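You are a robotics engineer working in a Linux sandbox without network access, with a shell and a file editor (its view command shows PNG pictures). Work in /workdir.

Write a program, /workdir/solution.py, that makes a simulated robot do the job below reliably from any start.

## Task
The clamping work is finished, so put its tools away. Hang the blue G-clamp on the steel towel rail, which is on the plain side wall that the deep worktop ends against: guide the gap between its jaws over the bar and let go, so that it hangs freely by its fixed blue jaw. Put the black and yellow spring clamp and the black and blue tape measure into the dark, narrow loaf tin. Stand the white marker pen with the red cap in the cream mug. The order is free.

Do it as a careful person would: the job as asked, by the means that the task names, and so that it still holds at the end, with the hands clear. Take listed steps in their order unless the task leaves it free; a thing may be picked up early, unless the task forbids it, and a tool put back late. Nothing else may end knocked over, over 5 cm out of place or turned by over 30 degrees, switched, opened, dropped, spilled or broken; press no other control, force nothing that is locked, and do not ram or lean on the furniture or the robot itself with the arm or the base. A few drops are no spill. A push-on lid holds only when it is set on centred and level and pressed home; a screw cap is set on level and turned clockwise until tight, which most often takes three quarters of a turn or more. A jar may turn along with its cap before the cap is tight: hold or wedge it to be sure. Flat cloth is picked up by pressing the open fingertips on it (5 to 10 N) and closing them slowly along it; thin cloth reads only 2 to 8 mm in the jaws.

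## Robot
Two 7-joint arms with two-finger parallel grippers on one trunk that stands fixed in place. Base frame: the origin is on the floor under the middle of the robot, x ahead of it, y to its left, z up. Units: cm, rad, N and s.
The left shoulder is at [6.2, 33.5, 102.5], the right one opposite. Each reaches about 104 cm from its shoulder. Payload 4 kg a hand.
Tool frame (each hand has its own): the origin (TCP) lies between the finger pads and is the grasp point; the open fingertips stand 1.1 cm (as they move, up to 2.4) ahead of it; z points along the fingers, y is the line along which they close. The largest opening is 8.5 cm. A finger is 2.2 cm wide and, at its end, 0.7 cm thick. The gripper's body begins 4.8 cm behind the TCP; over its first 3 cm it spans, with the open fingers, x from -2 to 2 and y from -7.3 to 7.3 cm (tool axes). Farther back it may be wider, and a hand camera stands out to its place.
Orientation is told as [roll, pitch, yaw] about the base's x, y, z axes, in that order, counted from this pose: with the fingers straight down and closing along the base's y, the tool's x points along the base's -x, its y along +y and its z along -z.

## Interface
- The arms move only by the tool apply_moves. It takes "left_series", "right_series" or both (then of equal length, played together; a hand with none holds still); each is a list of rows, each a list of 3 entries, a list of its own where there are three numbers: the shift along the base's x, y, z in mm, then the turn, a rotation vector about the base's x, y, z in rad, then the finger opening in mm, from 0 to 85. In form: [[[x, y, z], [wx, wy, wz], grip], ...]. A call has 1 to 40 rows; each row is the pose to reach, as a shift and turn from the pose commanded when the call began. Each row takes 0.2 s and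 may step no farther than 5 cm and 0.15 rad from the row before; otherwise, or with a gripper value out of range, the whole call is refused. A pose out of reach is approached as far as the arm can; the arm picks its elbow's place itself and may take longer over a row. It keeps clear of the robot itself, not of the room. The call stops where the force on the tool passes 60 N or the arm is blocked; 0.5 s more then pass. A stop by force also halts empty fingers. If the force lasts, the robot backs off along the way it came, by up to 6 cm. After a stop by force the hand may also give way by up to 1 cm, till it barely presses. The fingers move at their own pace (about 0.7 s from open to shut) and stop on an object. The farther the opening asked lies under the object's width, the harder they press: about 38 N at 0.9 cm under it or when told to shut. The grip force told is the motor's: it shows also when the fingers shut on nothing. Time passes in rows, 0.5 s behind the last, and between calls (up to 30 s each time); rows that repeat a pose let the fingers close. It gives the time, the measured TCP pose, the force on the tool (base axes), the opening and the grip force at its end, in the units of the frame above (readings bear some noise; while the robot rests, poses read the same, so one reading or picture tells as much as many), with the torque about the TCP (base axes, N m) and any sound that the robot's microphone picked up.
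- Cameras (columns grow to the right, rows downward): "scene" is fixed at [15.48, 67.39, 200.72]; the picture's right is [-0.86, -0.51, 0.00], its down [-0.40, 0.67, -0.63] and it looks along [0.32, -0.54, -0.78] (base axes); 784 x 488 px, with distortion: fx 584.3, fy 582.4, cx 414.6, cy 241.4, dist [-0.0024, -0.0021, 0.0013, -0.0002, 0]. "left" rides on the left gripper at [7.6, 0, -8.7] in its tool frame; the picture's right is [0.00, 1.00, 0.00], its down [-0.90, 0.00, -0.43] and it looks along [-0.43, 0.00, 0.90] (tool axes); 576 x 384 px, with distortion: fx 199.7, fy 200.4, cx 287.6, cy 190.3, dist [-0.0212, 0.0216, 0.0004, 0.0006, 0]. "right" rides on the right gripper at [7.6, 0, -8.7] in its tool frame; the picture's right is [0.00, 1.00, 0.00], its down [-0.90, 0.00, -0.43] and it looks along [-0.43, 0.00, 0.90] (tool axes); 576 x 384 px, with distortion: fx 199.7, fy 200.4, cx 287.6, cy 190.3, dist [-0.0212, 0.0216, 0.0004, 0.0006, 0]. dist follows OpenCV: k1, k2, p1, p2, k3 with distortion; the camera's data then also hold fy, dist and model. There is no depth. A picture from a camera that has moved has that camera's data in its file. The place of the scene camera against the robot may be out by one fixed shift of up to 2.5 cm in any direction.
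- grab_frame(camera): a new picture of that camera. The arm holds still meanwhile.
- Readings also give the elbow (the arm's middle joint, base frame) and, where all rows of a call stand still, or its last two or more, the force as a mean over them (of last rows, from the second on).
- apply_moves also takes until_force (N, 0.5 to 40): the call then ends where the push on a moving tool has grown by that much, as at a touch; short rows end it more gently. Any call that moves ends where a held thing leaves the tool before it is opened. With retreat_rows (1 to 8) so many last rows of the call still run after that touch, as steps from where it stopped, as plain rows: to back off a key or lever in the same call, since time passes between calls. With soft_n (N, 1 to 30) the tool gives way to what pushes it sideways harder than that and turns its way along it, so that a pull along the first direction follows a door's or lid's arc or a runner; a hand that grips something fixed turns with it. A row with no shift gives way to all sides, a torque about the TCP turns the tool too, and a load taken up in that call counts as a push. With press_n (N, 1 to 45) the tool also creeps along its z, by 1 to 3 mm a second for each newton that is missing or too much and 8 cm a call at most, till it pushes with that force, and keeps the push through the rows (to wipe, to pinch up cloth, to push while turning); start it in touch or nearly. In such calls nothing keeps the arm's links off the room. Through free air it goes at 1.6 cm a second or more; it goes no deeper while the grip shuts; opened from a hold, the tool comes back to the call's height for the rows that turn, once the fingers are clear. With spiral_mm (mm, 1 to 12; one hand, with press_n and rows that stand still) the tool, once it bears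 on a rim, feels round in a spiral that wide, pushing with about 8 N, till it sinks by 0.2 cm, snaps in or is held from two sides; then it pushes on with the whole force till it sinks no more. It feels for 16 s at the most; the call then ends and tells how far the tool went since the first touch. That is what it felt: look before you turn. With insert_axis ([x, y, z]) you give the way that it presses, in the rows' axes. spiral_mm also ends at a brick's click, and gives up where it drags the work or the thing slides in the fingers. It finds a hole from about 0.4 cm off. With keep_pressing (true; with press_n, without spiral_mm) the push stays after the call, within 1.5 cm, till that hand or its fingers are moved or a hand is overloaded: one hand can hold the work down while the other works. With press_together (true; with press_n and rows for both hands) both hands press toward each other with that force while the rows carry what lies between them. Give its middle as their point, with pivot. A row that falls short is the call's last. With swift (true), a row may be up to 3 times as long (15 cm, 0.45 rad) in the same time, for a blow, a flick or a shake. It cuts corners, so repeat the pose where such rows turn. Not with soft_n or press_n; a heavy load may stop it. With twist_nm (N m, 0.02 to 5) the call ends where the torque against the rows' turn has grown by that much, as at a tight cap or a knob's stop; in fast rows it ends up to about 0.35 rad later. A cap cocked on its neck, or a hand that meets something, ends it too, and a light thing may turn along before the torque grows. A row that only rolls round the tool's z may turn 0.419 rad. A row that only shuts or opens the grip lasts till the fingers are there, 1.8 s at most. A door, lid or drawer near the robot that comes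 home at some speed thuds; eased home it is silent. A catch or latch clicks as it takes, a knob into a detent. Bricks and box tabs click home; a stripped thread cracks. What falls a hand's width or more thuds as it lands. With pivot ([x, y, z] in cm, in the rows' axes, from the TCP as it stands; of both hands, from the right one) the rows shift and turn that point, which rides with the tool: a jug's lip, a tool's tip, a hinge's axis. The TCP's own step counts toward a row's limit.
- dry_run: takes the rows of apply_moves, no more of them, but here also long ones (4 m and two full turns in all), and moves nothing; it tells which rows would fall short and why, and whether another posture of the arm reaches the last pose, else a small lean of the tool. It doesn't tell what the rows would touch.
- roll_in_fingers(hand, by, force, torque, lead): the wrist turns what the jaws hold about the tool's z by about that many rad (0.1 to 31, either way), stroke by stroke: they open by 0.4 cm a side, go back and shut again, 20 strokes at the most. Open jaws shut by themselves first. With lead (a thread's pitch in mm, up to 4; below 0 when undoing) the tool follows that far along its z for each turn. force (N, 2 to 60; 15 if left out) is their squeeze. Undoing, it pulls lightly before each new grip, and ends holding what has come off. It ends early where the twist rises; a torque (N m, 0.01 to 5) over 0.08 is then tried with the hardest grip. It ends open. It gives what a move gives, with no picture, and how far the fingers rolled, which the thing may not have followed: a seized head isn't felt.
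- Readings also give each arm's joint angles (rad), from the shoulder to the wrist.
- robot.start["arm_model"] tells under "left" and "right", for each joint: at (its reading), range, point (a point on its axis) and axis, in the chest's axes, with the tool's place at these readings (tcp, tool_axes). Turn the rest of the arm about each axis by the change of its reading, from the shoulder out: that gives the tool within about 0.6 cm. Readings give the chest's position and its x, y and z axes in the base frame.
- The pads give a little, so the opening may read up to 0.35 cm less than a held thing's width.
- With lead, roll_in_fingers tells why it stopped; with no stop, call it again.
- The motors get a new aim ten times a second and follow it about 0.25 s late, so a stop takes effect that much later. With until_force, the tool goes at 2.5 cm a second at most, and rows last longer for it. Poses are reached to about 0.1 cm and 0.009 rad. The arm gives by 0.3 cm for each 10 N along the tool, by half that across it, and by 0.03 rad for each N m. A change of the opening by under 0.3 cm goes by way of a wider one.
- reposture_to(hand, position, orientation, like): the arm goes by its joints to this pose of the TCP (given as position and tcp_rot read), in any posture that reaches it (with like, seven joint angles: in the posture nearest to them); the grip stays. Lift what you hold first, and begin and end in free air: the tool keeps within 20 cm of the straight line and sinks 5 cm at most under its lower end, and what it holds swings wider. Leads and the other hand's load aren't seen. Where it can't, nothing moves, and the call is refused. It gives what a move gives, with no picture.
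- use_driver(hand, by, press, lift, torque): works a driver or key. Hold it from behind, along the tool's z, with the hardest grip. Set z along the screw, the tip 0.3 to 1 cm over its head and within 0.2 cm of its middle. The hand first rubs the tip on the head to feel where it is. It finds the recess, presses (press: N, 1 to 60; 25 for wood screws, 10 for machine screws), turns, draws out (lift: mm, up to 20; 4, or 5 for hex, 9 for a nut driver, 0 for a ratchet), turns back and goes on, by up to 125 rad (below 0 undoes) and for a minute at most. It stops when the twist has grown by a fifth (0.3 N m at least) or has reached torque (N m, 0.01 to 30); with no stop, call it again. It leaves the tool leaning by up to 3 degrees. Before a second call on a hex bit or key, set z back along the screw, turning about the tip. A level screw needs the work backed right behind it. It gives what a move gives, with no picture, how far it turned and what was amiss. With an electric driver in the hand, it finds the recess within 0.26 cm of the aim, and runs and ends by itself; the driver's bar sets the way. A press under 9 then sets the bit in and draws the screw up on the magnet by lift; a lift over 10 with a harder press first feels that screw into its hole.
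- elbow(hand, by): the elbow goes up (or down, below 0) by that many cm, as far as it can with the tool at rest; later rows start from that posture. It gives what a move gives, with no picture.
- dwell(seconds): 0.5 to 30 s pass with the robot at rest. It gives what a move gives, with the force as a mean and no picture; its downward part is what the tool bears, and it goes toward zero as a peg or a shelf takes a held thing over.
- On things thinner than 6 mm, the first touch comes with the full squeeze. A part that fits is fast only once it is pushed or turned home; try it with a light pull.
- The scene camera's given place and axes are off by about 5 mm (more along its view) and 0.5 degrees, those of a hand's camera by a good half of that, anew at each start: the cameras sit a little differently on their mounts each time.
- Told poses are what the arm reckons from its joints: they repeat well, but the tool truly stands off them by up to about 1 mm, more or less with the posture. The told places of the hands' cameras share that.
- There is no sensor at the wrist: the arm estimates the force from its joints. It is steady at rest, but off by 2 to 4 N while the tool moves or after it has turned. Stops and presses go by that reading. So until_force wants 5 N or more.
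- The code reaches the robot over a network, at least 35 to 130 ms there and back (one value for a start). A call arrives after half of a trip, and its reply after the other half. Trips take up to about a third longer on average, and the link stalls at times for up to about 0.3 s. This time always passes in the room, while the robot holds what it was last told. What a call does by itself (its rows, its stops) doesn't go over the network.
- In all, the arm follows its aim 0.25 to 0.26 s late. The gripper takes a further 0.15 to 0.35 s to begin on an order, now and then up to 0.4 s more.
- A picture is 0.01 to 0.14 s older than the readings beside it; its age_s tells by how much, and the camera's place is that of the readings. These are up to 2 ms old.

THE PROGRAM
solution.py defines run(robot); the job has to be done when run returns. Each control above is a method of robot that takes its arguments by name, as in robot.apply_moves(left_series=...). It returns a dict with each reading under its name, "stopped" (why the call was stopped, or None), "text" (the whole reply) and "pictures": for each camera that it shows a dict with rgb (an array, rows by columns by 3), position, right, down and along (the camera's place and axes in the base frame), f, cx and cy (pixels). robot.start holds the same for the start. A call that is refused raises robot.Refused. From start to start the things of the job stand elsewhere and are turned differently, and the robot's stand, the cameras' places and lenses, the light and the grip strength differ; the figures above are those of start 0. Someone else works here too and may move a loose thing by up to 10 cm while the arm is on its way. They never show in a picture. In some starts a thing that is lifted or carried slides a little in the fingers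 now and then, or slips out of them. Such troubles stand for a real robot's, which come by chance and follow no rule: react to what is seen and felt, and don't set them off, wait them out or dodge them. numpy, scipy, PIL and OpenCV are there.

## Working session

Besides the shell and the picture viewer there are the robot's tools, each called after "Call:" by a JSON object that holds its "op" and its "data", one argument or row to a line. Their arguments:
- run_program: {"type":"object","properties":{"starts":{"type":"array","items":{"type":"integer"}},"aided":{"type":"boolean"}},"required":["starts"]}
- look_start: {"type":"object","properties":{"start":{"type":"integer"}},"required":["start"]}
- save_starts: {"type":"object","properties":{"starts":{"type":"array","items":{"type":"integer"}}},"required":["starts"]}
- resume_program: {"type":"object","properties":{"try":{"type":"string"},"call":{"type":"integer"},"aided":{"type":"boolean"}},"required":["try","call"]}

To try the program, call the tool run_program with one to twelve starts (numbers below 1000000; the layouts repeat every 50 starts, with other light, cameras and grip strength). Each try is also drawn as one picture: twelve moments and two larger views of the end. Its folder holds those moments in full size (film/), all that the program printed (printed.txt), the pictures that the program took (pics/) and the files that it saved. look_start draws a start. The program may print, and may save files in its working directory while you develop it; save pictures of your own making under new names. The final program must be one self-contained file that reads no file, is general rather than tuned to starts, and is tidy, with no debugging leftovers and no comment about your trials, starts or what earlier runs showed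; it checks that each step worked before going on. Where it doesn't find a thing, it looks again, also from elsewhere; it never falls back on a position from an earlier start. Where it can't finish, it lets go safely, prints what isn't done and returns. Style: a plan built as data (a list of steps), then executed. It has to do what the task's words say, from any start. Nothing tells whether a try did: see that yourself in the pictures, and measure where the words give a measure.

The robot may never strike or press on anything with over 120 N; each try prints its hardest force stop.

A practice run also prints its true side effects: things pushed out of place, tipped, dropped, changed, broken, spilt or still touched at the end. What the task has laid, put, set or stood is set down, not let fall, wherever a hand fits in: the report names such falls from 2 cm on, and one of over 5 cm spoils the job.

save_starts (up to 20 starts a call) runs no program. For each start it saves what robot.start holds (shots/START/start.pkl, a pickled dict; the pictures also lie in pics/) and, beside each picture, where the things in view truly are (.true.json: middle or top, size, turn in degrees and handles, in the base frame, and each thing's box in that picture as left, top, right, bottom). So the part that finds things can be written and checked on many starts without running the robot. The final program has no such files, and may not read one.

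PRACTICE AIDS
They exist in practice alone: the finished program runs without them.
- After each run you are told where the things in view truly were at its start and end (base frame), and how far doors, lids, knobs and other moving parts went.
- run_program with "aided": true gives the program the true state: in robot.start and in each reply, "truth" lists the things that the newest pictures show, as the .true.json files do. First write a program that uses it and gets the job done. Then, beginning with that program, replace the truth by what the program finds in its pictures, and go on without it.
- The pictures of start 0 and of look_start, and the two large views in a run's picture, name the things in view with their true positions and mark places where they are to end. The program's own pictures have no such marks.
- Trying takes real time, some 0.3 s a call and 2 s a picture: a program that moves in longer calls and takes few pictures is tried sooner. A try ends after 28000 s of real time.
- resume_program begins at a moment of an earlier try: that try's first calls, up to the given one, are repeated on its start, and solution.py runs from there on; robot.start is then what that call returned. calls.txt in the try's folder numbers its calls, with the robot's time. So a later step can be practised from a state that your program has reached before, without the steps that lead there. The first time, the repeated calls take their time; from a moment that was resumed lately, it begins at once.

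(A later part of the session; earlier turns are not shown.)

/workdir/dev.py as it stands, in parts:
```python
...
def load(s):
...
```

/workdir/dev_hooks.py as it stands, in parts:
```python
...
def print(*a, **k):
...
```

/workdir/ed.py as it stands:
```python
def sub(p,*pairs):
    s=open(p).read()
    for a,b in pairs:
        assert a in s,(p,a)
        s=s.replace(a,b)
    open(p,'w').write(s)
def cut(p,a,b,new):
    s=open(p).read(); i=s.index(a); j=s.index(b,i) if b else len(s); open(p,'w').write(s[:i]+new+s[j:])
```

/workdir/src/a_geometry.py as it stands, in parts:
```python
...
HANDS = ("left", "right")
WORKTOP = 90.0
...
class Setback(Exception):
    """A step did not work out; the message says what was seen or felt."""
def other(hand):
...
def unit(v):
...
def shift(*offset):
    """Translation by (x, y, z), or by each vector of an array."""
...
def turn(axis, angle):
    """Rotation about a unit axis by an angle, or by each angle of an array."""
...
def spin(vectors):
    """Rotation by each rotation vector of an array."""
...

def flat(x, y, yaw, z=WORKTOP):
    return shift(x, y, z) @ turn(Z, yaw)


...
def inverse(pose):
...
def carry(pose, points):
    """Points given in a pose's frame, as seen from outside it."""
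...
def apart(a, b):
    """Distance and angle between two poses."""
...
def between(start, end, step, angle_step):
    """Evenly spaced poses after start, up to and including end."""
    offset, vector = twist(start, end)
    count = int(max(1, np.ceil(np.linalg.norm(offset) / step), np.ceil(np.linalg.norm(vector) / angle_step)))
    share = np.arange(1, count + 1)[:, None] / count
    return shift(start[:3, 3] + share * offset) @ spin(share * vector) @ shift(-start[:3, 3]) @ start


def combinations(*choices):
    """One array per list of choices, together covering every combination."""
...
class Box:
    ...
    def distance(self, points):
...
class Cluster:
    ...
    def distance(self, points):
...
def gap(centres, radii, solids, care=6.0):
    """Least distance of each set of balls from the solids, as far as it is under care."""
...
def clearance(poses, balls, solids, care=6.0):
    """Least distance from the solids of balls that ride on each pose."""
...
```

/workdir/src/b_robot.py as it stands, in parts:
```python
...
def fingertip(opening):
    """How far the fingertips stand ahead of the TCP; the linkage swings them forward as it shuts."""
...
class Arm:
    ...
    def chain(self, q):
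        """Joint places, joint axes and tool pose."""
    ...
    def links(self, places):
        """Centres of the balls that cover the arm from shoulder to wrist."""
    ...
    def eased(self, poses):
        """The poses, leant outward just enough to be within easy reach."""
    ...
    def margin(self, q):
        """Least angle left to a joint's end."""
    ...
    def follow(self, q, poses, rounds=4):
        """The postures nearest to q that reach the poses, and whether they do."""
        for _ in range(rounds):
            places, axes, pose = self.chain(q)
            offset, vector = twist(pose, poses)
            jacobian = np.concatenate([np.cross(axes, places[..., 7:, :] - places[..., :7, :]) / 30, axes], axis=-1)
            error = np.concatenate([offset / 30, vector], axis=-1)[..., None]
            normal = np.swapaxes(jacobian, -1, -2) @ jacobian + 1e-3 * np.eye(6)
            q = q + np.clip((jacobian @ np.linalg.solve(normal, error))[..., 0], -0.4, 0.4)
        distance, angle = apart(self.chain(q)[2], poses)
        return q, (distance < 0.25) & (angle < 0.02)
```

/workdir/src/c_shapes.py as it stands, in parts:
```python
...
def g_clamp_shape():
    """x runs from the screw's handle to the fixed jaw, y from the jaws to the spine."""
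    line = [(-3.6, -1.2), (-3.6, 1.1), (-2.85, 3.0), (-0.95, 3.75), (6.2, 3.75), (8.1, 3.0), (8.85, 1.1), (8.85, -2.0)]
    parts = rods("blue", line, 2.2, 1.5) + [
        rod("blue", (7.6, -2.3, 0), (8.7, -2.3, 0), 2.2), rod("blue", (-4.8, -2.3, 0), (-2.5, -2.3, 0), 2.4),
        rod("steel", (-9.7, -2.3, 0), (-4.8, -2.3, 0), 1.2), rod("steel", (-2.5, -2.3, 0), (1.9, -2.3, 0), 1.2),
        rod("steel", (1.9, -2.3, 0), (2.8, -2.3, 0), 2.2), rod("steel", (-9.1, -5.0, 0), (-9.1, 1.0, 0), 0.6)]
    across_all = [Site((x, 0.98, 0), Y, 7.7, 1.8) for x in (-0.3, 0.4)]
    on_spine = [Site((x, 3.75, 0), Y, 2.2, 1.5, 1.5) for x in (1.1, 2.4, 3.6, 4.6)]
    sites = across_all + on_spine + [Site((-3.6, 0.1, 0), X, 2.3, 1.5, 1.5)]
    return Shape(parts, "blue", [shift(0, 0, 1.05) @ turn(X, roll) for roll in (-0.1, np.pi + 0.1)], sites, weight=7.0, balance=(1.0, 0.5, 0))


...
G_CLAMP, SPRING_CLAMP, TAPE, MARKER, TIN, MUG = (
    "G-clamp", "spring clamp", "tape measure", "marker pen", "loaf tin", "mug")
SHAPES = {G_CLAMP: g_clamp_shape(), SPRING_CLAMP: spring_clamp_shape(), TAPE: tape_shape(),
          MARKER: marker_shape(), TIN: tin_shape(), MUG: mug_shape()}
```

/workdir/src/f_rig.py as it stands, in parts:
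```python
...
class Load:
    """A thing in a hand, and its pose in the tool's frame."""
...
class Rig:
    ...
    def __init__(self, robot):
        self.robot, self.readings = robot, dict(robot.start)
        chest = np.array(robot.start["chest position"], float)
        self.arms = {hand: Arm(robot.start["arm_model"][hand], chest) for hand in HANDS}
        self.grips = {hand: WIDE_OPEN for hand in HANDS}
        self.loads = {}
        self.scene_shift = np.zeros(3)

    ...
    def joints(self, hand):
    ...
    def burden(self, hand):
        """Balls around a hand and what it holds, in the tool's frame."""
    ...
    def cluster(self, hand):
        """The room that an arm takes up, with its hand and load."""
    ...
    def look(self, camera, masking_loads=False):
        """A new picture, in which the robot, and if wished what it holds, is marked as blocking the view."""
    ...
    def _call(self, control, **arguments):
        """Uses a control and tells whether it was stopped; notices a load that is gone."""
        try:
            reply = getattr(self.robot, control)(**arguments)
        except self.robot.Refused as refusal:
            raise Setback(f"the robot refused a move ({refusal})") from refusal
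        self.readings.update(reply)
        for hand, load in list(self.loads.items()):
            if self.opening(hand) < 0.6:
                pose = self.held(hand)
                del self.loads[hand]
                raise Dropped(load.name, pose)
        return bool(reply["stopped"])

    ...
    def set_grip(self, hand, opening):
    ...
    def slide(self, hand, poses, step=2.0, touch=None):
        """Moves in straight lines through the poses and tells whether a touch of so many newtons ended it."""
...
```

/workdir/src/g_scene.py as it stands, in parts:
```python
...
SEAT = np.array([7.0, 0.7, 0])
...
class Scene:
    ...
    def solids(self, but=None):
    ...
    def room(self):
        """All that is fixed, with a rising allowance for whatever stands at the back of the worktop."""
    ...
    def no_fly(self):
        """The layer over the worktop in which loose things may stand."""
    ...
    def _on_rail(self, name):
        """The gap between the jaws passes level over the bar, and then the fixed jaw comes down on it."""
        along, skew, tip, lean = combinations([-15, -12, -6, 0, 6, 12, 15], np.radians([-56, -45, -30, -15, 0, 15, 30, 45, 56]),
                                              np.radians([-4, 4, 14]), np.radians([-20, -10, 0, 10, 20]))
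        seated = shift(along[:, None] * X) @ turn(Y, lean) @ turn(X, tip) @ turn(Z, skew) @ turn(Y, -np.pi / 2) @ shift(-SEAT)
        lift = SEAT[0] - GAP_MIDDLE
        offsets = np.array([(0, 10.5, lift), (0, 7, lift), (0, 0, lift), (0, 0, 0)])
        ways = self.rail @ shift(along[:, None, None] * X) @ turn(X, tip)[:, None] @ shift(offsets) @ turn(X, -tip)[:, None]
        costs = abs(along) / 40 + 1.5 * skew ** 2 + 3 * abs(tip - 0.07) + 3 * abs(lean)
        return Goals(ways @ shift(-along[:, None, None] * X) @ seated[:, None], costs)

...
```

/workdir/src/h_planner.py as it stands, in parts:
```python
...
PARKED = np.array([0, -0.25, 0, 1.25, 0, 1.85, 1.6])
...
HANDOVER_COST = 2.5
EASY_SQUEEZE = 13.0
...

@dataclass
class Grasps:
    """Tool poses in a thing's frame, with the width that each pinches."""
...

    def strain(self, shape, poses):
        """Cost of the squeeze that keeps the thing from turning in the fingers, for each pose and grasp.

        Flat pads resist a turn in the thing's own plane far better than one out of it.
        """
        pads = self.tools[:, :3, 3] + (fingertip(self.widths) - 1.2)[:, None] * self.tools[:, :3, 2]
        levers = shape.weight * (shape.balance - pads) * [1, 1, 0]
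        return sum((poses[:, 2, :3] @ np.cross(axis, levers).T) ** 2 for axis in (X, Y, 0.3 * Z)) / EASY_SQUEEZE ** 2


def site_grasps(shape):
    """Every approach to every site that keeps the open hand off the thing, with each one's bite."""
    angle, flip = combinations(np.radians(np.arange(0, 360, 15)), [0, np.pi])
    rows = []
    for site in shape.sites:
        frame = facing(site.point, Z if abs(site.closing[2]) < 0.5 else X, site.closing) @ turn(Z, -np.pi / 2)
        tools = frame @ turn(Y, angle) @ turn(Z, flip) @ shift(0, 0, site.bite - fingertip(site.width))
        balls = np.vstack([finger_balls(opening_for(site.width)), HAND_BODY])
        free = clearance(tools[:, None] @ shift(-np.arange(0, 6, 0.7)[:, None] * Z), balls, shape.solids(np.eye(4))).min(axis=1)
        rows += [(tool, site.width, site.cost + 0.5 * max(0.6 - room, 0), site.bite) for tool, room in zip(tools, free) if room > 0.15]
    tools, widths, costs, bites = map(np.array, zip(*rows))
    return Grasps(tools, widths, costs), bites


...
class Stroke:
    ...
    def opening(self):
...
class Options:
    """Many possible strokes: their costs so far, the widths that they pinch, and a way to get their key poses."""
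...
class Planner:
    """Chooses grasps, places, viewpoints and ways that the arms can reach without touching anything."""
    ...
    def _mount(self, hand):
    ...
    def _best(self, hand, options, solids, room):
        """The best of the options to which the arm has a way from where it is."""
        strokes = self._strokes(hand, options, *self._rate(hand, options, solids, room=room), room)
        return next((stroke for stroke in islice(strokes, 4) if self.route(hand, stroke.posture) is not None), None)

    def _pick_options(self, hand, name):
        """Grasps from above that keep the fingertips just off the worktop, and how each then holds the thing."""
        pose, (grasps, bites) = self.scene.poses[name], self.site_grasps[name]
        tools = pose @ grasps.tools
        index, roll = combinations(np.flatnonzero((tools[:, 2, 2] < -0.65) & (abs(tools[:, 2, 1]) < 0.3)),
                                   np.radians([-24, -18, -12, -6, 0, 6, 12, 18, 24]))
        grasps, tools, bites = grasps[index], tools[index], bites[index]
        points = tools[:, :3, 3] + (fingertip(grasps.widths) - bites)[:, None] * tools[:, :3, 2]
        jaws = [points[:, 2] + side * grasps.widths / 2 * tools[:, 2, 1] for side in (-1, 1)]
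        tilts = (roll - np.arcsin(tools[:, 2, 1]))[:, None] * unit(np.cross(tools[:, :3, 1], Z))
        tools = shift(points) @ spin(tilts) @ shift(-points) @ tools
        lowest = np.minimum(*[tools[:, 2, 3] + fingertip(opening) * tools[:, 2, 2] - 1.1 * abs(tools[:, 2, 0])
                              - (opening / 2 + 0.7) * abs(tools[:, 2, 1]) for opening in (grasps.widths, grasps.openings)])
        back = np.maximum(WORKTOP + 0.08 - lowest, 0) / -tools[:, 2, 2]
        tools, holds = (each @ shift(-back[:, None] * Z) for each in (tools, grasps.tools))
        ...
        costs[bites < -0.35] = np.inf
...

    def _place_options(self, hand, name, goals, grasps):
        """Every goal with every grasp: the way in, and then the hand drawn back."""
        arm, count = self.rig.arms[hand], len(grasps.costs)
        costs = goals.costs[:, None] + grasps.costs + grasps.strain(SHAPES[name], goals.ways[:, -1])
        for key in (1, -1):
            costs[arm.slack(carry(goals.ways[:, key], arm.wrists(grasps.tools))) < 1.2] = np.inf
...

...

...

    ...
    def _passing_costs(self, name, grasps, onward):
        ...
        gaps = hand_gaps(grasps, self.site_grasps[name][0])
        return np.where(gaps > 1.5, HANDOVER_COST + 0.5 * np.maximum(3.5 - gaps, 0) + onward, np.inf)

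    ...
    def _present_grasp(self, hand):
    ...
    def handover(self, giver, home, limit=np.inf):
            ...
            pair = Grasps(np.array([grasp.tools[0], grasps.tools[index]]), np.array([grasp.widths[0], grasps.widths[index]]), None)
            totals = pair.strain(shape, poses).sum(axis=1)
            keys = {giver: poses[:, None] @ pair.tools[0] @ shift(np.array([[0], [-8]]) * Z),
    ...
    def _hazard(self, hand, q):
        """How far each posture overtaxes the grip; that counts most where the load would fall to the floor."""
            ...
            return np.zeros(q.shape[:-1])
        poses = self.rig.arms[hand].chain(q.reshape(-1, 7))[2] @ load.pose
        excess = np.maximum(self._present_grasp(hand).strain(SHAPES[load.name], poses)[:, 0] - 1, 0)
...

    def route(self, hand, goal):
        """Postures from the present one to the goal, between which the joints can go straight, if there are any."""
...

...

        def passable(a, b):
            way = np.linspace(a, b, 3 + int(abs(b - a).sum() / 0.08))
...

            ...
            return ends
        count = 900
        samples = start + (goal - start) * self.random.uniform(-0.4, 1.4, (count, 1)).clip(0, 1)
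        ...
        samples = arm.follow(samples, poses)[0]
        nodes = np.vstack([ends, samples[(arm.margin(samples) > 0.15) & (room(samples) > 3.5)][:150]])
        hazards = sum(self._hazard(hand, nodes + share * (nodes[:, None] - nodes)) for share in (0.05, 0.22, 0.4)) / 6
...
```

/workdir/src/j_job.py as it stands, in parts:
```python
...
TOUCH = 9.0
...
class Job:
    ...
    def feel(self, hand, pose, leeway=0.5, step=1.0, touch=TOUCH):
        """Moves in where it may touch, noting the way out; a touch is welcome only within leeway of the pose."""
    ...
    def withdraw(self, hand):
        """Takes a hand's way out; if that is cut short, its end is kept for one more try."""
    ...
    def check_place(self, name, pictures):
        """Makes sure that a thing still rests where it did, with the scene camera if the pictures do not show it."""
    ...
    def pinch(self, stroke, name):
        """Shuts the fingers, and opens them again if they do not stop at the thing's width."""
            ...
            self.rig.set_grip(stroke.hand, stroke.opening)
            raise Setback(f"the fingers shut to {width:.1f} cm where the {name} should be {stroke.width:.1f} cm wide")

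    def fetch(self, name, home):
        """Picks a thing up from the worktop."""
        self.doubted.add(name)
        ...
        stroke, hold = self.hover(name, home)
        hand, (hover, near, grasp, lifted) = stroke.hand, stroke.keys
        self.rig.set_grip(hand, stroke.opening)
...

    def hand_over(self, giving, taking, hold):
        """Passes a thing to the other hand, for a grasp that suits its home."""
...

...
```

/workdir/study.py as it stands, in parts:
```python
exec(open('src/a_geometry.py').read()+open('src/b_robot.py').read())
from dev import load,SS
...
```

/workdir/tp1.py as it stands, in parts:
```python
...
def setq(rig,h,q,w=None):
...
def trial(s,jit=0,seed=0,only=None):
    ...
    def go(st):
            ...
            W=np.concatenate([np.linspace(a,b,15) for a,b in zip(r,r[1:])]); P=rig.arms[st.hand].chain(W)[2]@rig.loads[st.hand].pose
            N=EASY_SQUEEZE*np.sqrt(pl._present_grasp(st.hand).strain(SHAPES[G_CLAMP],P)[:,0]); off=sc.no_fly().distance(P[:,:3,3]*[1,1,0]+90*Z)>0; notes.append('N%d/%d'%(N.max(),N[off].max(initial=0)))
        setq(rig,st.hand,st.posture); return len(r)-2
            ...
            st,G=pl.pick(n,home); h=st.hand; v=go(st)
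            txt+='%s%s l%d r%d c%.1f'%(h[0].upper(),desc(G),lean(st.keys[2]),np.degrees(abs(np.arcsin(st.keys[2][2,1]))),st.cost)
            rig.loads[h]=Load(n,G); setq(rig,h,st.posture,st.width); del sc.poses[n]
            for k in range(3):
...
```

```bash
cd /workdir && python - <<'E'
from ed import *
sub('src/c_shapes.py',("for x in (-0.3, 0.4)]","for x in (-0.7, -0.2, 0.4)]"))
cut('src/g_scene.py',"        along, skew, tip, lean = combinations(","        lift = SEAT[0]","""        along, skew, tip, lean = combinations([-15, -11, -6, 0, 6, 11, 15], np.radians([-55, -45, -30, -15, 0, 15, 30, 45, 55]),
                                              np.radians([-4, 4, 14]), np.radians([-20, -10, 0, 10, 20]))
        seats = SEAT - (1 / np.cos(skew) - 1)[:, None] * 1.2 * Y
        seated = shift(along[:, None] * X) @ turn(Y, lean) @ turn(X, tip) @ turn(Z, skew) @ turn(Y, -np.pi / 2) @ shift(-seats)
""")
sub('src/g_scene.py',("abs(along) / 40 + 1.5 * skew ** 2 + 3 * abs(tip - 0.07) + 3 * abs(lean)","(along / 18) ** 2 + skew ** 2 + skew ** 4 + 3 * abs(tip - 0.07) + 2 * abs(lean) + 6 * lean ** 2"))
sub('src/h_planner.py',("np.radians(np.arange(0, 360, 15)), [0, np.pi])","np.radians(np.arange(0, 360, 12)), [0, np.pi])"),
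("np.where(gaps > 1.5, HANDOVER_COST + 0.5 * np.maximum(3.5 - gaps, 0)","np.where(gaps > 0.8, HANDOVER_COST + 0.5 * np.maximum(3 - gaps, 0)"))
cut('src/h_planner.py',"    def _pick_options(","    def _place_options(",'''    def _pinches(self, name):
        """Grasps from above with the fingertips just off the worktop: their tool poses, and how each holds the thing."""
        grasps, bites = self.site_grasps[name]
        tools = self.scene.poses[name] @ grasps.tools
        index, roll = combinations(np.flatnonzero((tools[:, 2, 2] < -0.55) & (abs(tools[:, 2, 1]) < 0.3)), np.radians(np.arange(-24, 25, 6)))
        grasps, tools = grasps[index], tools[index]
        points = tools[:, :3, 3] + (fingertip(grasps.widths) - bites[index])[:, None] * tools[:, :3, 2]
        faces = points[:, 2] + np.outer([-0.5, 0.5], grasps.widths * tools[:, 2, 1])
        tools = about(points, (roll - np.arcsin(tools[:, 2, 1]))[:, None] * unit(np.cross(tools[:, :3, 1], Z))) @ tools
        lowest = np.minimum(*[tools[:, 2, 3] + fingertip(opening) * tools[:, 2, 2] - 1.1 * abs(tools[:, 2, 0])
                              - (opening / 2 + 0.7) * abs(tools[:, 2, 1]) for opening in (grasps.widths, grasps.openings)])
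        back = np.maximum(WORKTOP + 0.08 - lowest, 0) / -tools[:, 2, 2]
        tools, grasps.tools = (each @ shift(-back[:, None] * Z) for each in (tools, grasps.tools))
        tips = tools[:, 2, 3] + fingertip(grasps.widths) * tools[:, 2, 2] + np.outer([-0.5, 0.5], grasps.widths * tools[:, 2, 1])
        bites = (faces - tips).min(axis=0) + 0.6 * abs(tools[:, 2, 0])
        grasps.costs += (2 * np.maximum(0.7 - bites, 0) ** 2 + (1 + 0.5 * SHAPES[name].weight) * abs(roll) + 0.5 * (1 + tools[:, 2, 2])
                         + sum(apart(grasps.tools, inverse(hold))[1] < 0.5 for each, hold in self.failed_holds if each == name))
        return tools[bites > -0.3], grasps[bites > -0.3]

    def _pick_options(self, hand, name):
        """Strokes that pinch and lift a thing. Where its weight would twist it, it is first reared up on its far end."""
        pose, shape, arm = self.scene.poses[name], SHAPES[name], self.rig.arms[hand]
        tools, holds = self._pinches(name)
        index, rear = combinations(np.arange(len(tools)), np.radians([0, 40, 65]))
        useful = (rear == 0) | (holds.strain(shape, pose[None])[0, index] > 1.2)
        tools, holds, rear = tools[index[useful]], holds[index[useful]], rear[useful]
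        pads = tools[:, :3, 3] + tools[:, :3, 2]
        axes = unit(np.cross(Z, carry(pose, np.array([shape.balance]))[0] - pads))
        motions = np.stack([about(pads, share * rear[:, None] * axes) for share in (0, 1 / 3, 2 / 3, 1)], axis=1)
        sunk = WORKTOP - carry(motions @ pose, shape.corners[::3])[..., 2].min(axis=-1)
        rising = shift((sunk - sunk[:, :1])[..., None] * Z) @ motions @ tools[:, None]
        keys = np.stack([arm.eased(shift(12 * Z) @ tools), tools @ shift(-5 * Z), *np.moveaxis(rising, 1, 0),
                         shift(3 * Z) @ rising[:, -1], arm.eased(shift(12 * Z) @ rising[:, -1])], axis=1)
        holds.costs += holds.strain(shape, motions[:, -1] @ pose, paired=True) + 0.8 * rear
        return Options(holds.costs, holds.widths, lambda batch: keys[batch]), holds

''')
cut('src/h_planner.py',"    def strain(","def site_grasps",'''    def strain(self, shape, poses):
        """Cost of the squeeze that keeps the thing from turning in each grasp; the poses broadcast against the grasps.

        Flat pads resist a turn in the thing's own plane far better than one out of it.
        """
        pads = self.tools[:, :3, 3] + (fingertip(self.widths) - 1.2)[:, None] * self.tools[:, :3, 2]
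        x, y, _ = (shape.balance - pads).T * shape.weight / EASY_SQUEEZE
        up = np.moveaxis(poses[..., 2, :3], -1, 0)
        return (x * x + y * y) * up[2] ** 2 + (0.3 * (x * up[1] - y * up[0])) ** 2


''')
sub('src/h_planner.py',("holds.strain(shape, pose[None])[0, index]","holds.strain(shape, pose)[index]"),(", paired=True",""),
("goals.ways[:, -1])\n        for key","goals.ways[:, -1:])\n        for key"),("pair.strain(shape, poses).sum","pair.strain(shape, poses[:, None]).sum"))
cut('src/h_planner.py',"        poses = self.rig.arms[hand].chain(q.reshape(-1, 7))[2] @ load.pose","    def route(","""        poses = self.rig.arms[hand].chain(q)[2] @ load.pose
        overhang = self.scene.no_fly().distance(poses[..., :3, 3] * [1, 1, 0] + WORKTOP * Z).clip(0, 5)
        return np.maximum(self._present_grasp(hand).strain(SHAPES[load.name], poses) - 1, 0) * (1 + 2 * overhang)

""")
cut('src/h_planner.py',"        def passable(a, b):","        count = 900","""        def effort(a, b):
            \"\"\"The length of a straight piece, weighted by its hazard; zero if it is blocked.\"\"\"
            way = np.linspace(a, b, 3 + int(abs(b - a).sum() / 0.08))
            passable = (room(way) > np.minimum((tight + 8 * cdist(ends, way, "chebyshev")).min(axis=0), 3.0)).all()
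            return passable * (np.linalg.norm(b - a) * (1 + self._hazard(hand, way).mean()) + 0.3)

        if 0 < effort(start, goal) < np.linalg.norm(goal - start) + 0.5:
            return ends
""")
cut('src/h_planner.py',"        nodes = np.vstack([ends, samples[",None,"""        samples = samples[(arm.margin(samples) > 0.15) & (room(samples) > 3.5)]
        nodes = np.vstack([ends, samples[np.argsort(self._hazard(hand, samples) // 3, kind="stable")[:150]]])
        hazards = sum(self._hazard(hand, nodes + share * (nodes[:, None] - nodes)) for share in (0.1, 0.3, 0.5)) / 8
        lengths, checked = cdist(nodes, nodes) * (1 + hazards + hazards.T) + 0.3, set()
        for _ in range(1500):
            before, path = dijkstra(lengths, indices=0, return_predecessors=True)[1], [1]
            while path[0] > 0:
                path.insert(0, before[path[0]])
            if path[0] < 0:
                break
            unchecked = sorted(set(zip(path, path[1:])) - checked, key=min)
            if not unchecked:
                return nodes[path]
            a, b = unchecked[0]
            lengths[a, b] = lengths[b, a] = effort(nodes[a], nodes[b])
            checked |= {(a, b), (b, a)}
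        return None
""")
sub('src/a_geometry.py',("def flat(x, y","""def about(points, vectors):
    \"\"\"Rotation about each point of an array by its rotation vector.\"\"\"
    return shift(points) @ spin(vectors) @ shift(-points)


def flat(x, y"""),("shift(start[:3, 3] + share * offset) @ spin(share * vector) @ shift(-start[:3, 3]) @ start","shift(share * offset) @ about(start[:3, 3], share * vector) @ start"))
sub('tp1.py',("SHAPES[G_CLAMP],P)[:,0])","SHAPES[G_CLAMP],P))"),("st.cost)\n            rig.loads[h]=Load(n,G); setq(rig,h,st.posture,st.width)","st.cost)+(' rear%d'%np.degrees(apart(st.keys[2],st.keys[5])[1]+.01)).replace(' rear0','')\n            q=st.posture\n            for K in st.keys: q=rig.arms[h].follow(q,K,8)[0]\n            rig.loads[h]=Load(n,G); setq(rig,h,q,st.width)"))
E
cat > g40.sh <<'E'
export OMP_NUM_THREADS=1 OPENBLAS_NUM_THREADS=1; (python tp1.py $(seq 0 2 39) > /tmp/a.txt 2>&1 & python tp1.py $(seq 1 2 39) > /tmp/b.txt 2>&1; wait); sort -n -s /tmp/a.txt /tmp/b.txt
E
chmod +x g40.sh; ONLY=G- ./g40.sh
```

```text
0 | G-:R(-0.4,1 y) l24 r0 c5.7 put l63 c4.2 sk-55 v1 10s | N7/5
1 | G-:L(-3.6,-0 x) l30 r0 c15.9 >R(2.4,4 y) put l87 c2.4 sk45 v6 9s | N32/6 N12/12
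2 | G-:R(-0.4,1 y) l36 r0 c6.2 put l45 c4.6 sk-45 v3 15s | N5/4
3 | G-:L(-0.2,1 y) l25 r5 c6.2 put l63 c4.3 sk-55 v1 11s | N5/1
4 | G-:R(-0.4,1 y) l24 r0 c5.9 put l69 c4.2 sk-28 v2 8s | N7/6
5 | G-:L(0.6,1 y) l24 r0 c8.0 >R(-3.6,-0 x) put l87 c1.3 sk15 v3 7s | N7/0 N14/14
6 | G-:L(0.4,1 y) l0 r0 c3.9 put l87 c2.7 sk-45 v1 3s | N5/5
7 | G-:L(0.4,1 y) l0 r0 c3.5 put l87 c2.6 sk-45 v3 4s | N5/3
8 | G-:L(0.4,1 y) l0 r0 c3.5 put l87 c2.5 sk-45 v1 3s | N5/1
9 | G-:L(0.4,1 y) l0 r0 c3.2 put l87 c2.2 sk-45 v1 2s | N5/4
10 | G-:R(0.0,1 y) l24 r0 c5.4 put l94 c3.2 sk-15 v2 9s | N10/8
11 | G-:R(-3.6,0 x) l30 r0 c6.3 rear65 put l88 c1.9 sk0 v3 8s | N15/12
12 | G-:R(0.2,1 y) l12 r0 c4.6 put l71 c3.5 sk-30 v2 3s | N4/4
13 | G-:R(-0.4,1 y) l36 r0 c5.1 put l51 c3.1 sk-45 v1 7s | N5/4
14 | G-:R(0.4,1 y) l0 r0 c7.5 >L(-3.6,-0 x) put l87 c1.2 sk15 v3 11s | N5/0 N1/0
15 | G-:L(0.4,1 y) l0 r0 c3.0 put l87 c1.9 sk-45 v1 3s | N5/5
16 | G-:L(0.2,1 y) l12 r0 c5.6 put l75 c4.4 sk-55 v2 13s | N4/2
17 | G-:R(-3.6,0 x) l42 r0 c5.9 rear65 put l88 c1.3 sk0 v3 6s | N15/10
18 | G-:L(0.4,1 y) l0 r0 c3.7 put l87 c2.3 sk-45 v1 3s | N5/5
19 | G-:L(0.6,1 y) l12 r0 c7.7 >R(-3.6,-0 x) put l87 c1.4 sk15 v6 19s | N5/0 N23/10
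20 | G-:L(-0.4,1 y) l36 r0 c8.4 >R(-3.6,-0 x) put l86 c1.6 sk30 v3 7s | N5/4 N9/9
21 | G-:R(-0.4,1 y) l12 r0 c4.2 put l76 c2.8 sk-30 v2 4s | N8/7
22 | G-:R(0.2,1 y) l12 r0 c5.3 put l71 c4.1 sk-30 v2 7s | N4/4
23 | G-:R(-0.9,1 y) l24 r0 c6.8 put l55 c4.8 sk-55 FAIL route 19s | N10/9
24 | G-:L(0.4,1 y) l0 r0 c3.4 put l87 c2.0 sk-45 v1 3s | N5/4
25 | G-:L(0.4,1 y) l0 r0 c3.5 put l87 c2.5 sk-45 v1 3s | N5/5
26 | G-:R(-0.5,1 y) l24 r0 c6.0 put l94 c3.5 sk-1 v2 9s | N14/8
27 | G-:L(0.4,1 y) l0 r0 c3.5 put l87 c2.2 sk-45 v1 3s | N5/5
28 | G-:L(0.4,1 y) l0 r0 c3.0 put l87 c2.1 sk-45 v1 4s | N5/5
29 | G-:L(0.2,1 y) l12 r0 c7.4 >R(-3.6,0 x) put l89 c1.5 sk15 v6 17s | N4/0 N23/13
30 | G-:R(-0.4,1 y) l12 r0 c4.3 put l76 c2.8 sk-30 v2 3s | N8/7
31 | G-:R(-0.1,1 y) l36 r5 c5.3 put l59 c3.2 sk-44 v1 7s | N3/3
32 | G-:R(0.2,1 y) l12 r0 c5.3 put l71 c4.1 sk-30 v2 8s | N4/4
33 | G-:L(-0.4,1 y) l36 r0 c8.5 >R(-3.6,-0 x) put l86 c1.6 sk30 v3 8s | N5/4 N9/9
34 | G-:L(0.3,1 y) l13 r5 c4.9 put l75 c3.1 sk-55 v1 2s | N4/1
35 | G-:L(0.4,1 y) l0 r0 c2.9 put l87 c1.9 sk-45 v1 3s | N5/1
36 | G-:R(0.6,1 y) l24 r0 c5.0 put l94 c3.2 sk-15 v3 4s | N7/5
37 | G-:R(-3.6,0 x) l42 r0 c6.1 rear65 put l88 c1.3 sk0 v4 7s | N13/13
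38 | G-:L(0.4,1 y) l0 r0 c3.4 put l87 c2.3 sk-45 v3 4s | N5/4
39 | G-:L(0.6,1 y) l12 r0 c4.1 put l92 c2.6 sk-45 v1 2s | N6/5
```

```bash
cd /workdir && python - <<'E'
from ed import *
sub('src/h_planner.py',("failed_holds","tried_holds"),
("""            way = np.linspace(a, b, 3 + int(abs(b - a).sum() / 0.08))
            passable""","""            if any(abs(a - q).max() < 0.05 and unit(b - a) @ unit(aim - q) > 0.9 for q, aim in self.rig.refusals):
                return 0.0
            way = np.linspace(a, b, 3 + int(abs(b - a).sum() / 0.08))
            passable"""))
sub('src/f_rig.py',("        self.loads = {}\n","        self.loads, self.refusals = {}, []\n"),
("""        except self.robot.Refused as refusal:
""","""        except self.robot.Refused as refusal:
            if "like" in arguments:
                self.refusals.append((self.joints(arguments["hand"]), np.array(arguments["like"])))
"""))
cut('src/j_job.py',"        hand, (hover, near, grasp, lifted) = stroke.hand","    def hand_over(","""        hand, (_, near, grasp, *rising, high) = stroke.hand, stroke.keys
        self.rig.set_grip(hand, stroke.opening)
        self.feel(hand, near)
        self.check_place(name, [self.rig.look(hand)])
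        self.planner.tried_holds.append((name, hold))
        self.feel(hand, grasp, leeway=0.7, step=0.4)
        width = self.pinch(stroke, name)
        self.scene.spare_places[name] = self.scene.poses.pop(name)
        self.rig.loads[hand] = Load(name, hold)
        self.ways_out[hand] = [high]
        self.rig.slide(hand, rising, step=1.0)
        if abs(self.rig.opening(hand) - width) > 0.45:
            self.rig.slide(hand, rising[::-1] + [grasp], 1.0, TOUCH)
            del self.rig.loads[hand]
            self.rig.set_grip(hand, stroke.opening)
            raise Setback(f"the {name} turned in the fingers and was laid down again")
        self.withdraw(hand)

""")
sub('src/j_job.py',("""cm wide")

""","""cm wide")
        return width

"""))
E
cat > t4.py <<'E'
from tp1 import *
_r=Planner.route
def route(pl,h,goal):
    r=_r(pl,h,goal)
    if r is None:
        arm=pl.rig.arms[h]; q=pl.rig.joints(h); sol=pl.scene.room()+pl.scene.solids()+[pl.rig.cluster(other(h))]
        for qq in (q,goal):
            p,_,P=arm.chain(qq[None]); print('noroute',h,qq,p[0,[3,5,7]].round().tolist(),[(i,round(float(gap(arm.links(p),arm.RADII,[s])[0]),1),round(float(clearance(P,pl.rig.burden(h),[s])[0]),1)) for i,s in enumerate(sol+[pl.scene.no_fly(),pl._mount(h)]) if min(gap(arm.links(p),arm.RADII,[s])[0],clearance(P,pl.rig.burden(h),[s])[0])<5])
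    return r
Planner.route=route
trial(int(sys.argv[1]),only=[G_CLAMP])
E
python t4.py 23
```

```text
noroute right [-2.14 -0.27  0.7   2.4   2.42 -1.41 -1.11] [[11.0, -23.0, 143.0], [-12.0, -35.0, 125.0], [4.0, -55.0, 107.0]] [(64, -5.9, 3.1)]
noroute right [ 0.   -0.25  0.    1.25  0.    1.85  1.6 ] [[-4.0, -34.0, 143.0], [22.0, -33.0, 160.0], [31.0, -33.0, 131.0]] [(64, -5.8, 6.0)]
23 | G-:R(-0.9,1 y) l24 r0 c6.8 put l55 c4.8 sk-55 FAIL route 17s | N10/9
```

```bash
cd /workdir && python - <<'E'
from ed import *
cut('src/h_planner.py',"        count = 900\n",None,'''        for _ in range(rounds):
            samples = np.vstack([self.waypoints[hand], self._postures_near(hand, start, goal)])
            samples = samples[(arm.margin(samples) > 0.15) & (room(samples) > 3.2)]
            nodes = np.vstack([ends, samples[np.argsort(self._hazard(hand, samples) // 3, kind="stable")[:170]]])
            hazards = sum(self._hazard(hand, nodes + share * (nodes[:, None] - nodes)) for share in (0.1, 0.3, 0.5)) / 8
            path = cheapest_path(nodes, cdist(nodes, nodes) * (1 + hazards + hazards.T) + 0.3, effort)
            if path is not None:
                self.waypoints[hand] = np.unique(np.vstack([path, self.waypoints[hand][-30:]]), axis=0)
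                return path
        return None

    def _postures_near(self, hand, start, goal, count=900):
        """Random postures about the straight way between two, drawn toward the open air."""
        arm = self.rig.arms[hand]
        samples = start + (goal - start) * self.random.uniform(-0.4, 1.4, (count, 1)).clip(0, 1)
        samples += self.random.normal(size=samples.shape) * self.random.uniform(0, 0.9, (count, 1)) ** 2
        poses = arm.chain(samples)[2]
        open_air = self.random.normal(arm.shoulder * [1, 0.6, 1] + [35, 0, 35], 14, (count, 3))
        poses[:, :3, 3] += self.random.uniform(0, 1, (count, 1)) * (open_air - poses[:, :3, 3])
        return arm.follow(samples, poses)[0]
''')
sub('src/h_planner.py',("def route(self, hand, goal):","def route(self, hand, goal, rounds=3):"),
("self.waypoints[hand] = np.unique(np.vstack([path, self.waypoints[hand][-30:]]), axis=0)","self.waypoints[hand] = np.vstack([path[1:-1], self.waypoints[hand][:25]])"),
("self.route(hand, stroke.posture) is not None","self.route(hand, stroke.posture, rounds=1) is not None"),
("        self.onward, self.tried_holds = {}, []\n","        self.onward, self.tried_holds = {}, []\n        self.waypoints = {hand: PARKED[None] for hand in HANDS}\n"),
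("""@dataclass
class Stroke:""",'''def cheapest_path(nodes, costs, true_cost):
    """The nodes on the cheapest way from the first to the second; only edges that come into question are worked out."""
    checked = set()
    for _ in range(1500):
        before, path = dijkstra(costs, indices=0, return_predecessors=True)[1], [1]
        while path[0] > 0:
            path.insert(0, before[path[0]])
        if path[0] < 0:
            break
        unchecked = sorted(set(zip(path, path[1:])) - checked, key=min)
        if not unchecked:
            return nodes[path]
        a, b = unchecked[0]
        costs[a, b] = costs[b, a] = true_cost(nodes[a], nodes[b])
        checked |= {(a, b), (b, a)}
    return None


@dataclass
class Stroke:'''))
E
sed -i 's/def route(pl,h,goal):/def route(pl,h,goal,**k):/; s/r=_r(pl,h,goal)/r=_r(pl,h,goal,**k)/' t4.py; python t4.py 23; JIT=7 ONLY=G- ./g40.sh
```

```text
noroute right [-2.14 -0.27  0.7   2.4   2.42 -1.41 -1.11] [[11.0, -23.0, 143.0], [-12.0, -35.0, 125.0], [4.0, -55.0, 107.0]] [(64, -5.9, 3.1)]
noroute right [ 0.   -0.25  0.    1.25  0.    1.85  1.6 ] [[-4.0, -34.0, 143.0], [22.0, -33.0, 160.0], [31.0, -33.0, 131.0]] [(64, -5.8, 6.0)]
23 | G-:R(-0.9,1 y) l24 r0 c6.8 put l55 c4.8 sk-55 FAIL route 40s | N10/9
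0 | G-:L(3.5,4 y) l48 r5 c15.2 rear40 >R(-3.6,-0 x) put l86 c1.8 sk30 v6 11s | N19/12 N11/11
1 | G-:L(0.0,1 y) l36 r0 c9.4 >R(-3.6,-0 x) put l87 c2.2 sk30 v2 8s | N12/3 N13/13
2 | G-:R(-0.7,1 y) l25 r5 c7.8 put l94 c4.2 sk-1 v4 16s | N15/11
3 | G-:R(0.2,1 y) l12 r0 c7.6 >L(-3.6,-0 x) put l87 c1.0 sk15 v3 10s | N4/0 N1/0
4 | G-:R(-0.4,1 y) l24 r0 c6.0 put l65 c4.5 sk-44 v1 7s | N7/5
5 | G-:L(3.5,4 y) l48 r5 c15.1 rear40 >R(-3.6,-0 x) put l87 c1.5 sk15 v5 5s | N19/12 N12/12
6 | G-:L(0.4,1 y) l0 r0 c3.5 put l87 c2.5 sk-45 v1 3s | N5/1
7 | G-:L(0.4,1 y) l0 r0 c3.5 put l87 c2.5 sk-45 v3 5s | N5/1
8 | G-:L(0.4,1 y) l0 r0 c3.4 put l87 c2.5 sk-45 v1 4s | N5/1
9 | G-:R(2.2,4 y) l48 r5 c9.6 rear65 put l39 c3.3 sk-55 v1 8s | N8/8
10 | G-:L(-0.4,1 y) l24 r0 c7.8 >R(-3.6,-0 x) put l87 c1.3 sk15 v3 9s | N7/3 N13/13
11 | G-:L(0.6,1 y) l12 r0 c7.5 >R(-3.6,-0 x) put l87 c1.2 sk15 v3 9s | N6/0 N11/11
12 | G-:R(0.2,1 y) l12 r0 c4.5 put l71 c3.5 sk-30 v2 4s | N4/4
13 | G-:R(2.0,4 y) l48 r0 c10.4 put l39 c3.6 sk-55 v1 6s | N24/8
14 | G-:R(0.4,1 y) l0 r0 c7.6 >L(-3.6,-0 x) put l87 c1.2 sk15 v3 12s | N5/0 N1/0
15 | G-:L(0.4,1 y) l0 r0 c3.0 put l87 c1.9 sk-45 v1 3s | N5/1
16 | G-:L(0.6,1 y) l12 r0 c6.5 put l96 c5.1 sk-54 v1 14s | N6/1
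17 | G-:R(3.0,4 y) l36 r0 c10.1 put l51 c2.8 sk-45 v2 7s | N26/9
18 | G-:L(0.4,1 y) l0 r0 c3.3 put l87 c2.4 sk-45 v3 5s | N5/1
19 | G-:L(0.4,1 y) l0 r0 c7.4 >R(-3.6,-0 x) put l87 c1.4 sk15 v4 19s | N5/0 N14/14
20 | G-:L(0.0,1 y) l36 r0 c9.8 >R(-3.6,-0 x) put l87 c2.5 sk45 v3 10s | N12/6 N14/14
21 | G-:R(-0.4,1 y) l12 r0 c4.2 put l76 c2.8 sk-30 v2 4s | N8/6
22 | G-:R(0.2,1 y) l12 r0 c5.1 put l71 c4.0 sk-30 v2 10s | N4/4
23 | G-:R(-0.9,1 y) l24 r0 c6.3 put l55 c4.8 sk-55 v2 9s | N10/10
24 | G-:L(0.4,1 y) l0 r0 c3.1 put l87 c2.0 sk-45 v1 3s | N5/1
25 | G-:L(0.4,1 y) l0 r0 c3.7 put l87 c2.5 sk-45 v1 3s | N5/1
26 | G-:R(-3.6,0 x) l42 r0 c6.9 rear65 put l89 c1.8 sk15 v3 10s | N13/12
27 | G-:L(0.4,1 y) l0 r0 c3.4 put l87 c2.4 sk-45 v3 4s | N5/1
28 | G-:L(0.4,1 y) l0 r0 c3.2 put l87 c2.1 sk-45 v1 3s | N5/1
29 | G-:L(0.6,1 y) l24 r0 c7.9 >R(-3.6,0 x) put l89 c1.6 sk15 v8 24s | N7/0 N18/13
30 | G-:R(-0.4,1 y) l12 r0 c4.8 put l76 c3.0 sk-30 v2 5s | N8/7
31 | G-:R(2.0,4 y) l48 r0 c10.4 put l39 c3.7 sk-55 v1 8s | N24/8
32 | G-:R(-0.1,1 y) l13 r5 c8.0 put l79 c5.3 sk-19 v2 9s | N10/10
33 | G-:L(-3.6,0 x) l30 r0 c10.2 rear65 >R(0.4,1 y) put l87 c2.6 sk45 v2 8s | N13/6 N5/5
34 | G-:L(-3.6,0 x) l42 r0 c6.6 rear65 put l86 c1.4 sk-30 v2 9s | N13/12
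35 | G-:L(0.4,1 y) l0 r0 c3.3 put l87 c2.1 sk-45 v3 3s | N5/1
36 | G-:R(-0.4,1 y) l36 r0 c4.9 put l51 c3.1 sk-45 v1 2s | N5/3
37 | G-:R(1.8,4 y) l36 r0 c9.3 rear65 put l103 c4.4 sk-19 v2 5s | N10/10
38 | G-:L(0.4,1 y) l0 r0 c3.0 put l87 c2.1 sk-45 v1 4s | N5/5
39 | G-:L(0.4,1 y) l0 r0 c3.1 put l87 c2.2 sk-45 v3 3s | N5/2
```

```bash
cd /workdir; ls; wc -l src/*; cat build.sh; cat only_g.py; cat g40.sh
```

```text
build.sh
dev.py
dev_hooks.py
e1.py
e2.py
e3.py
ed.py
exp1.py
exp2.py
g40.sh
lib.py
mont.py
only_g.py
ov.py
pics
runs
shots
solution.py
src
start0
stats.py
stats2.py
study.py
t1.py
t2.py
t3.py
t4.py
tab.py
tp1.py
tp2.py
tp3.py
tp4.py
tr.sh
tr1.py
tv1.py
tv2.py
tv3.py
tv4.py
view
xlib.py
   197 src/a_geometry.py
   153 src/b_robot.py
   154 src/c_shapes.py
   227 src/d_vision.py
    83 src/e_rail.py
   118 src/f_rig.py
   165 src/g_scene.py
   423 src/h_planner.py
   116 src/i_eyes.py
   392 src/j_job.py
  2028 total
#!/bin/bash
cd /workdir; cat src/*.py > solution.py
[ "$1" = dev ] && cat dev_hooks.py >> solution.py
[ -n "$2" ] && cat "$2" >> solution.py
python -c "import ast;ast.parse(open('solution.py').read())" && wc -l solution.py
PLAN[:] = [s for s in PLAN if not s.subjects or s.subjects[0] == G_CLAMP]
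export OMP_NUM_THREADS=1 OPENBLAS_NUM_THREADS=1; (python tp1.py $(seq 0 2 39) > /tmp/a.txt 2>&1 & python tp1.py $(seq 1 2 39) > /tmp/b.txt 2>&1; wait); sort -n -s /tmp/a.txt /tmp/b.txt
```

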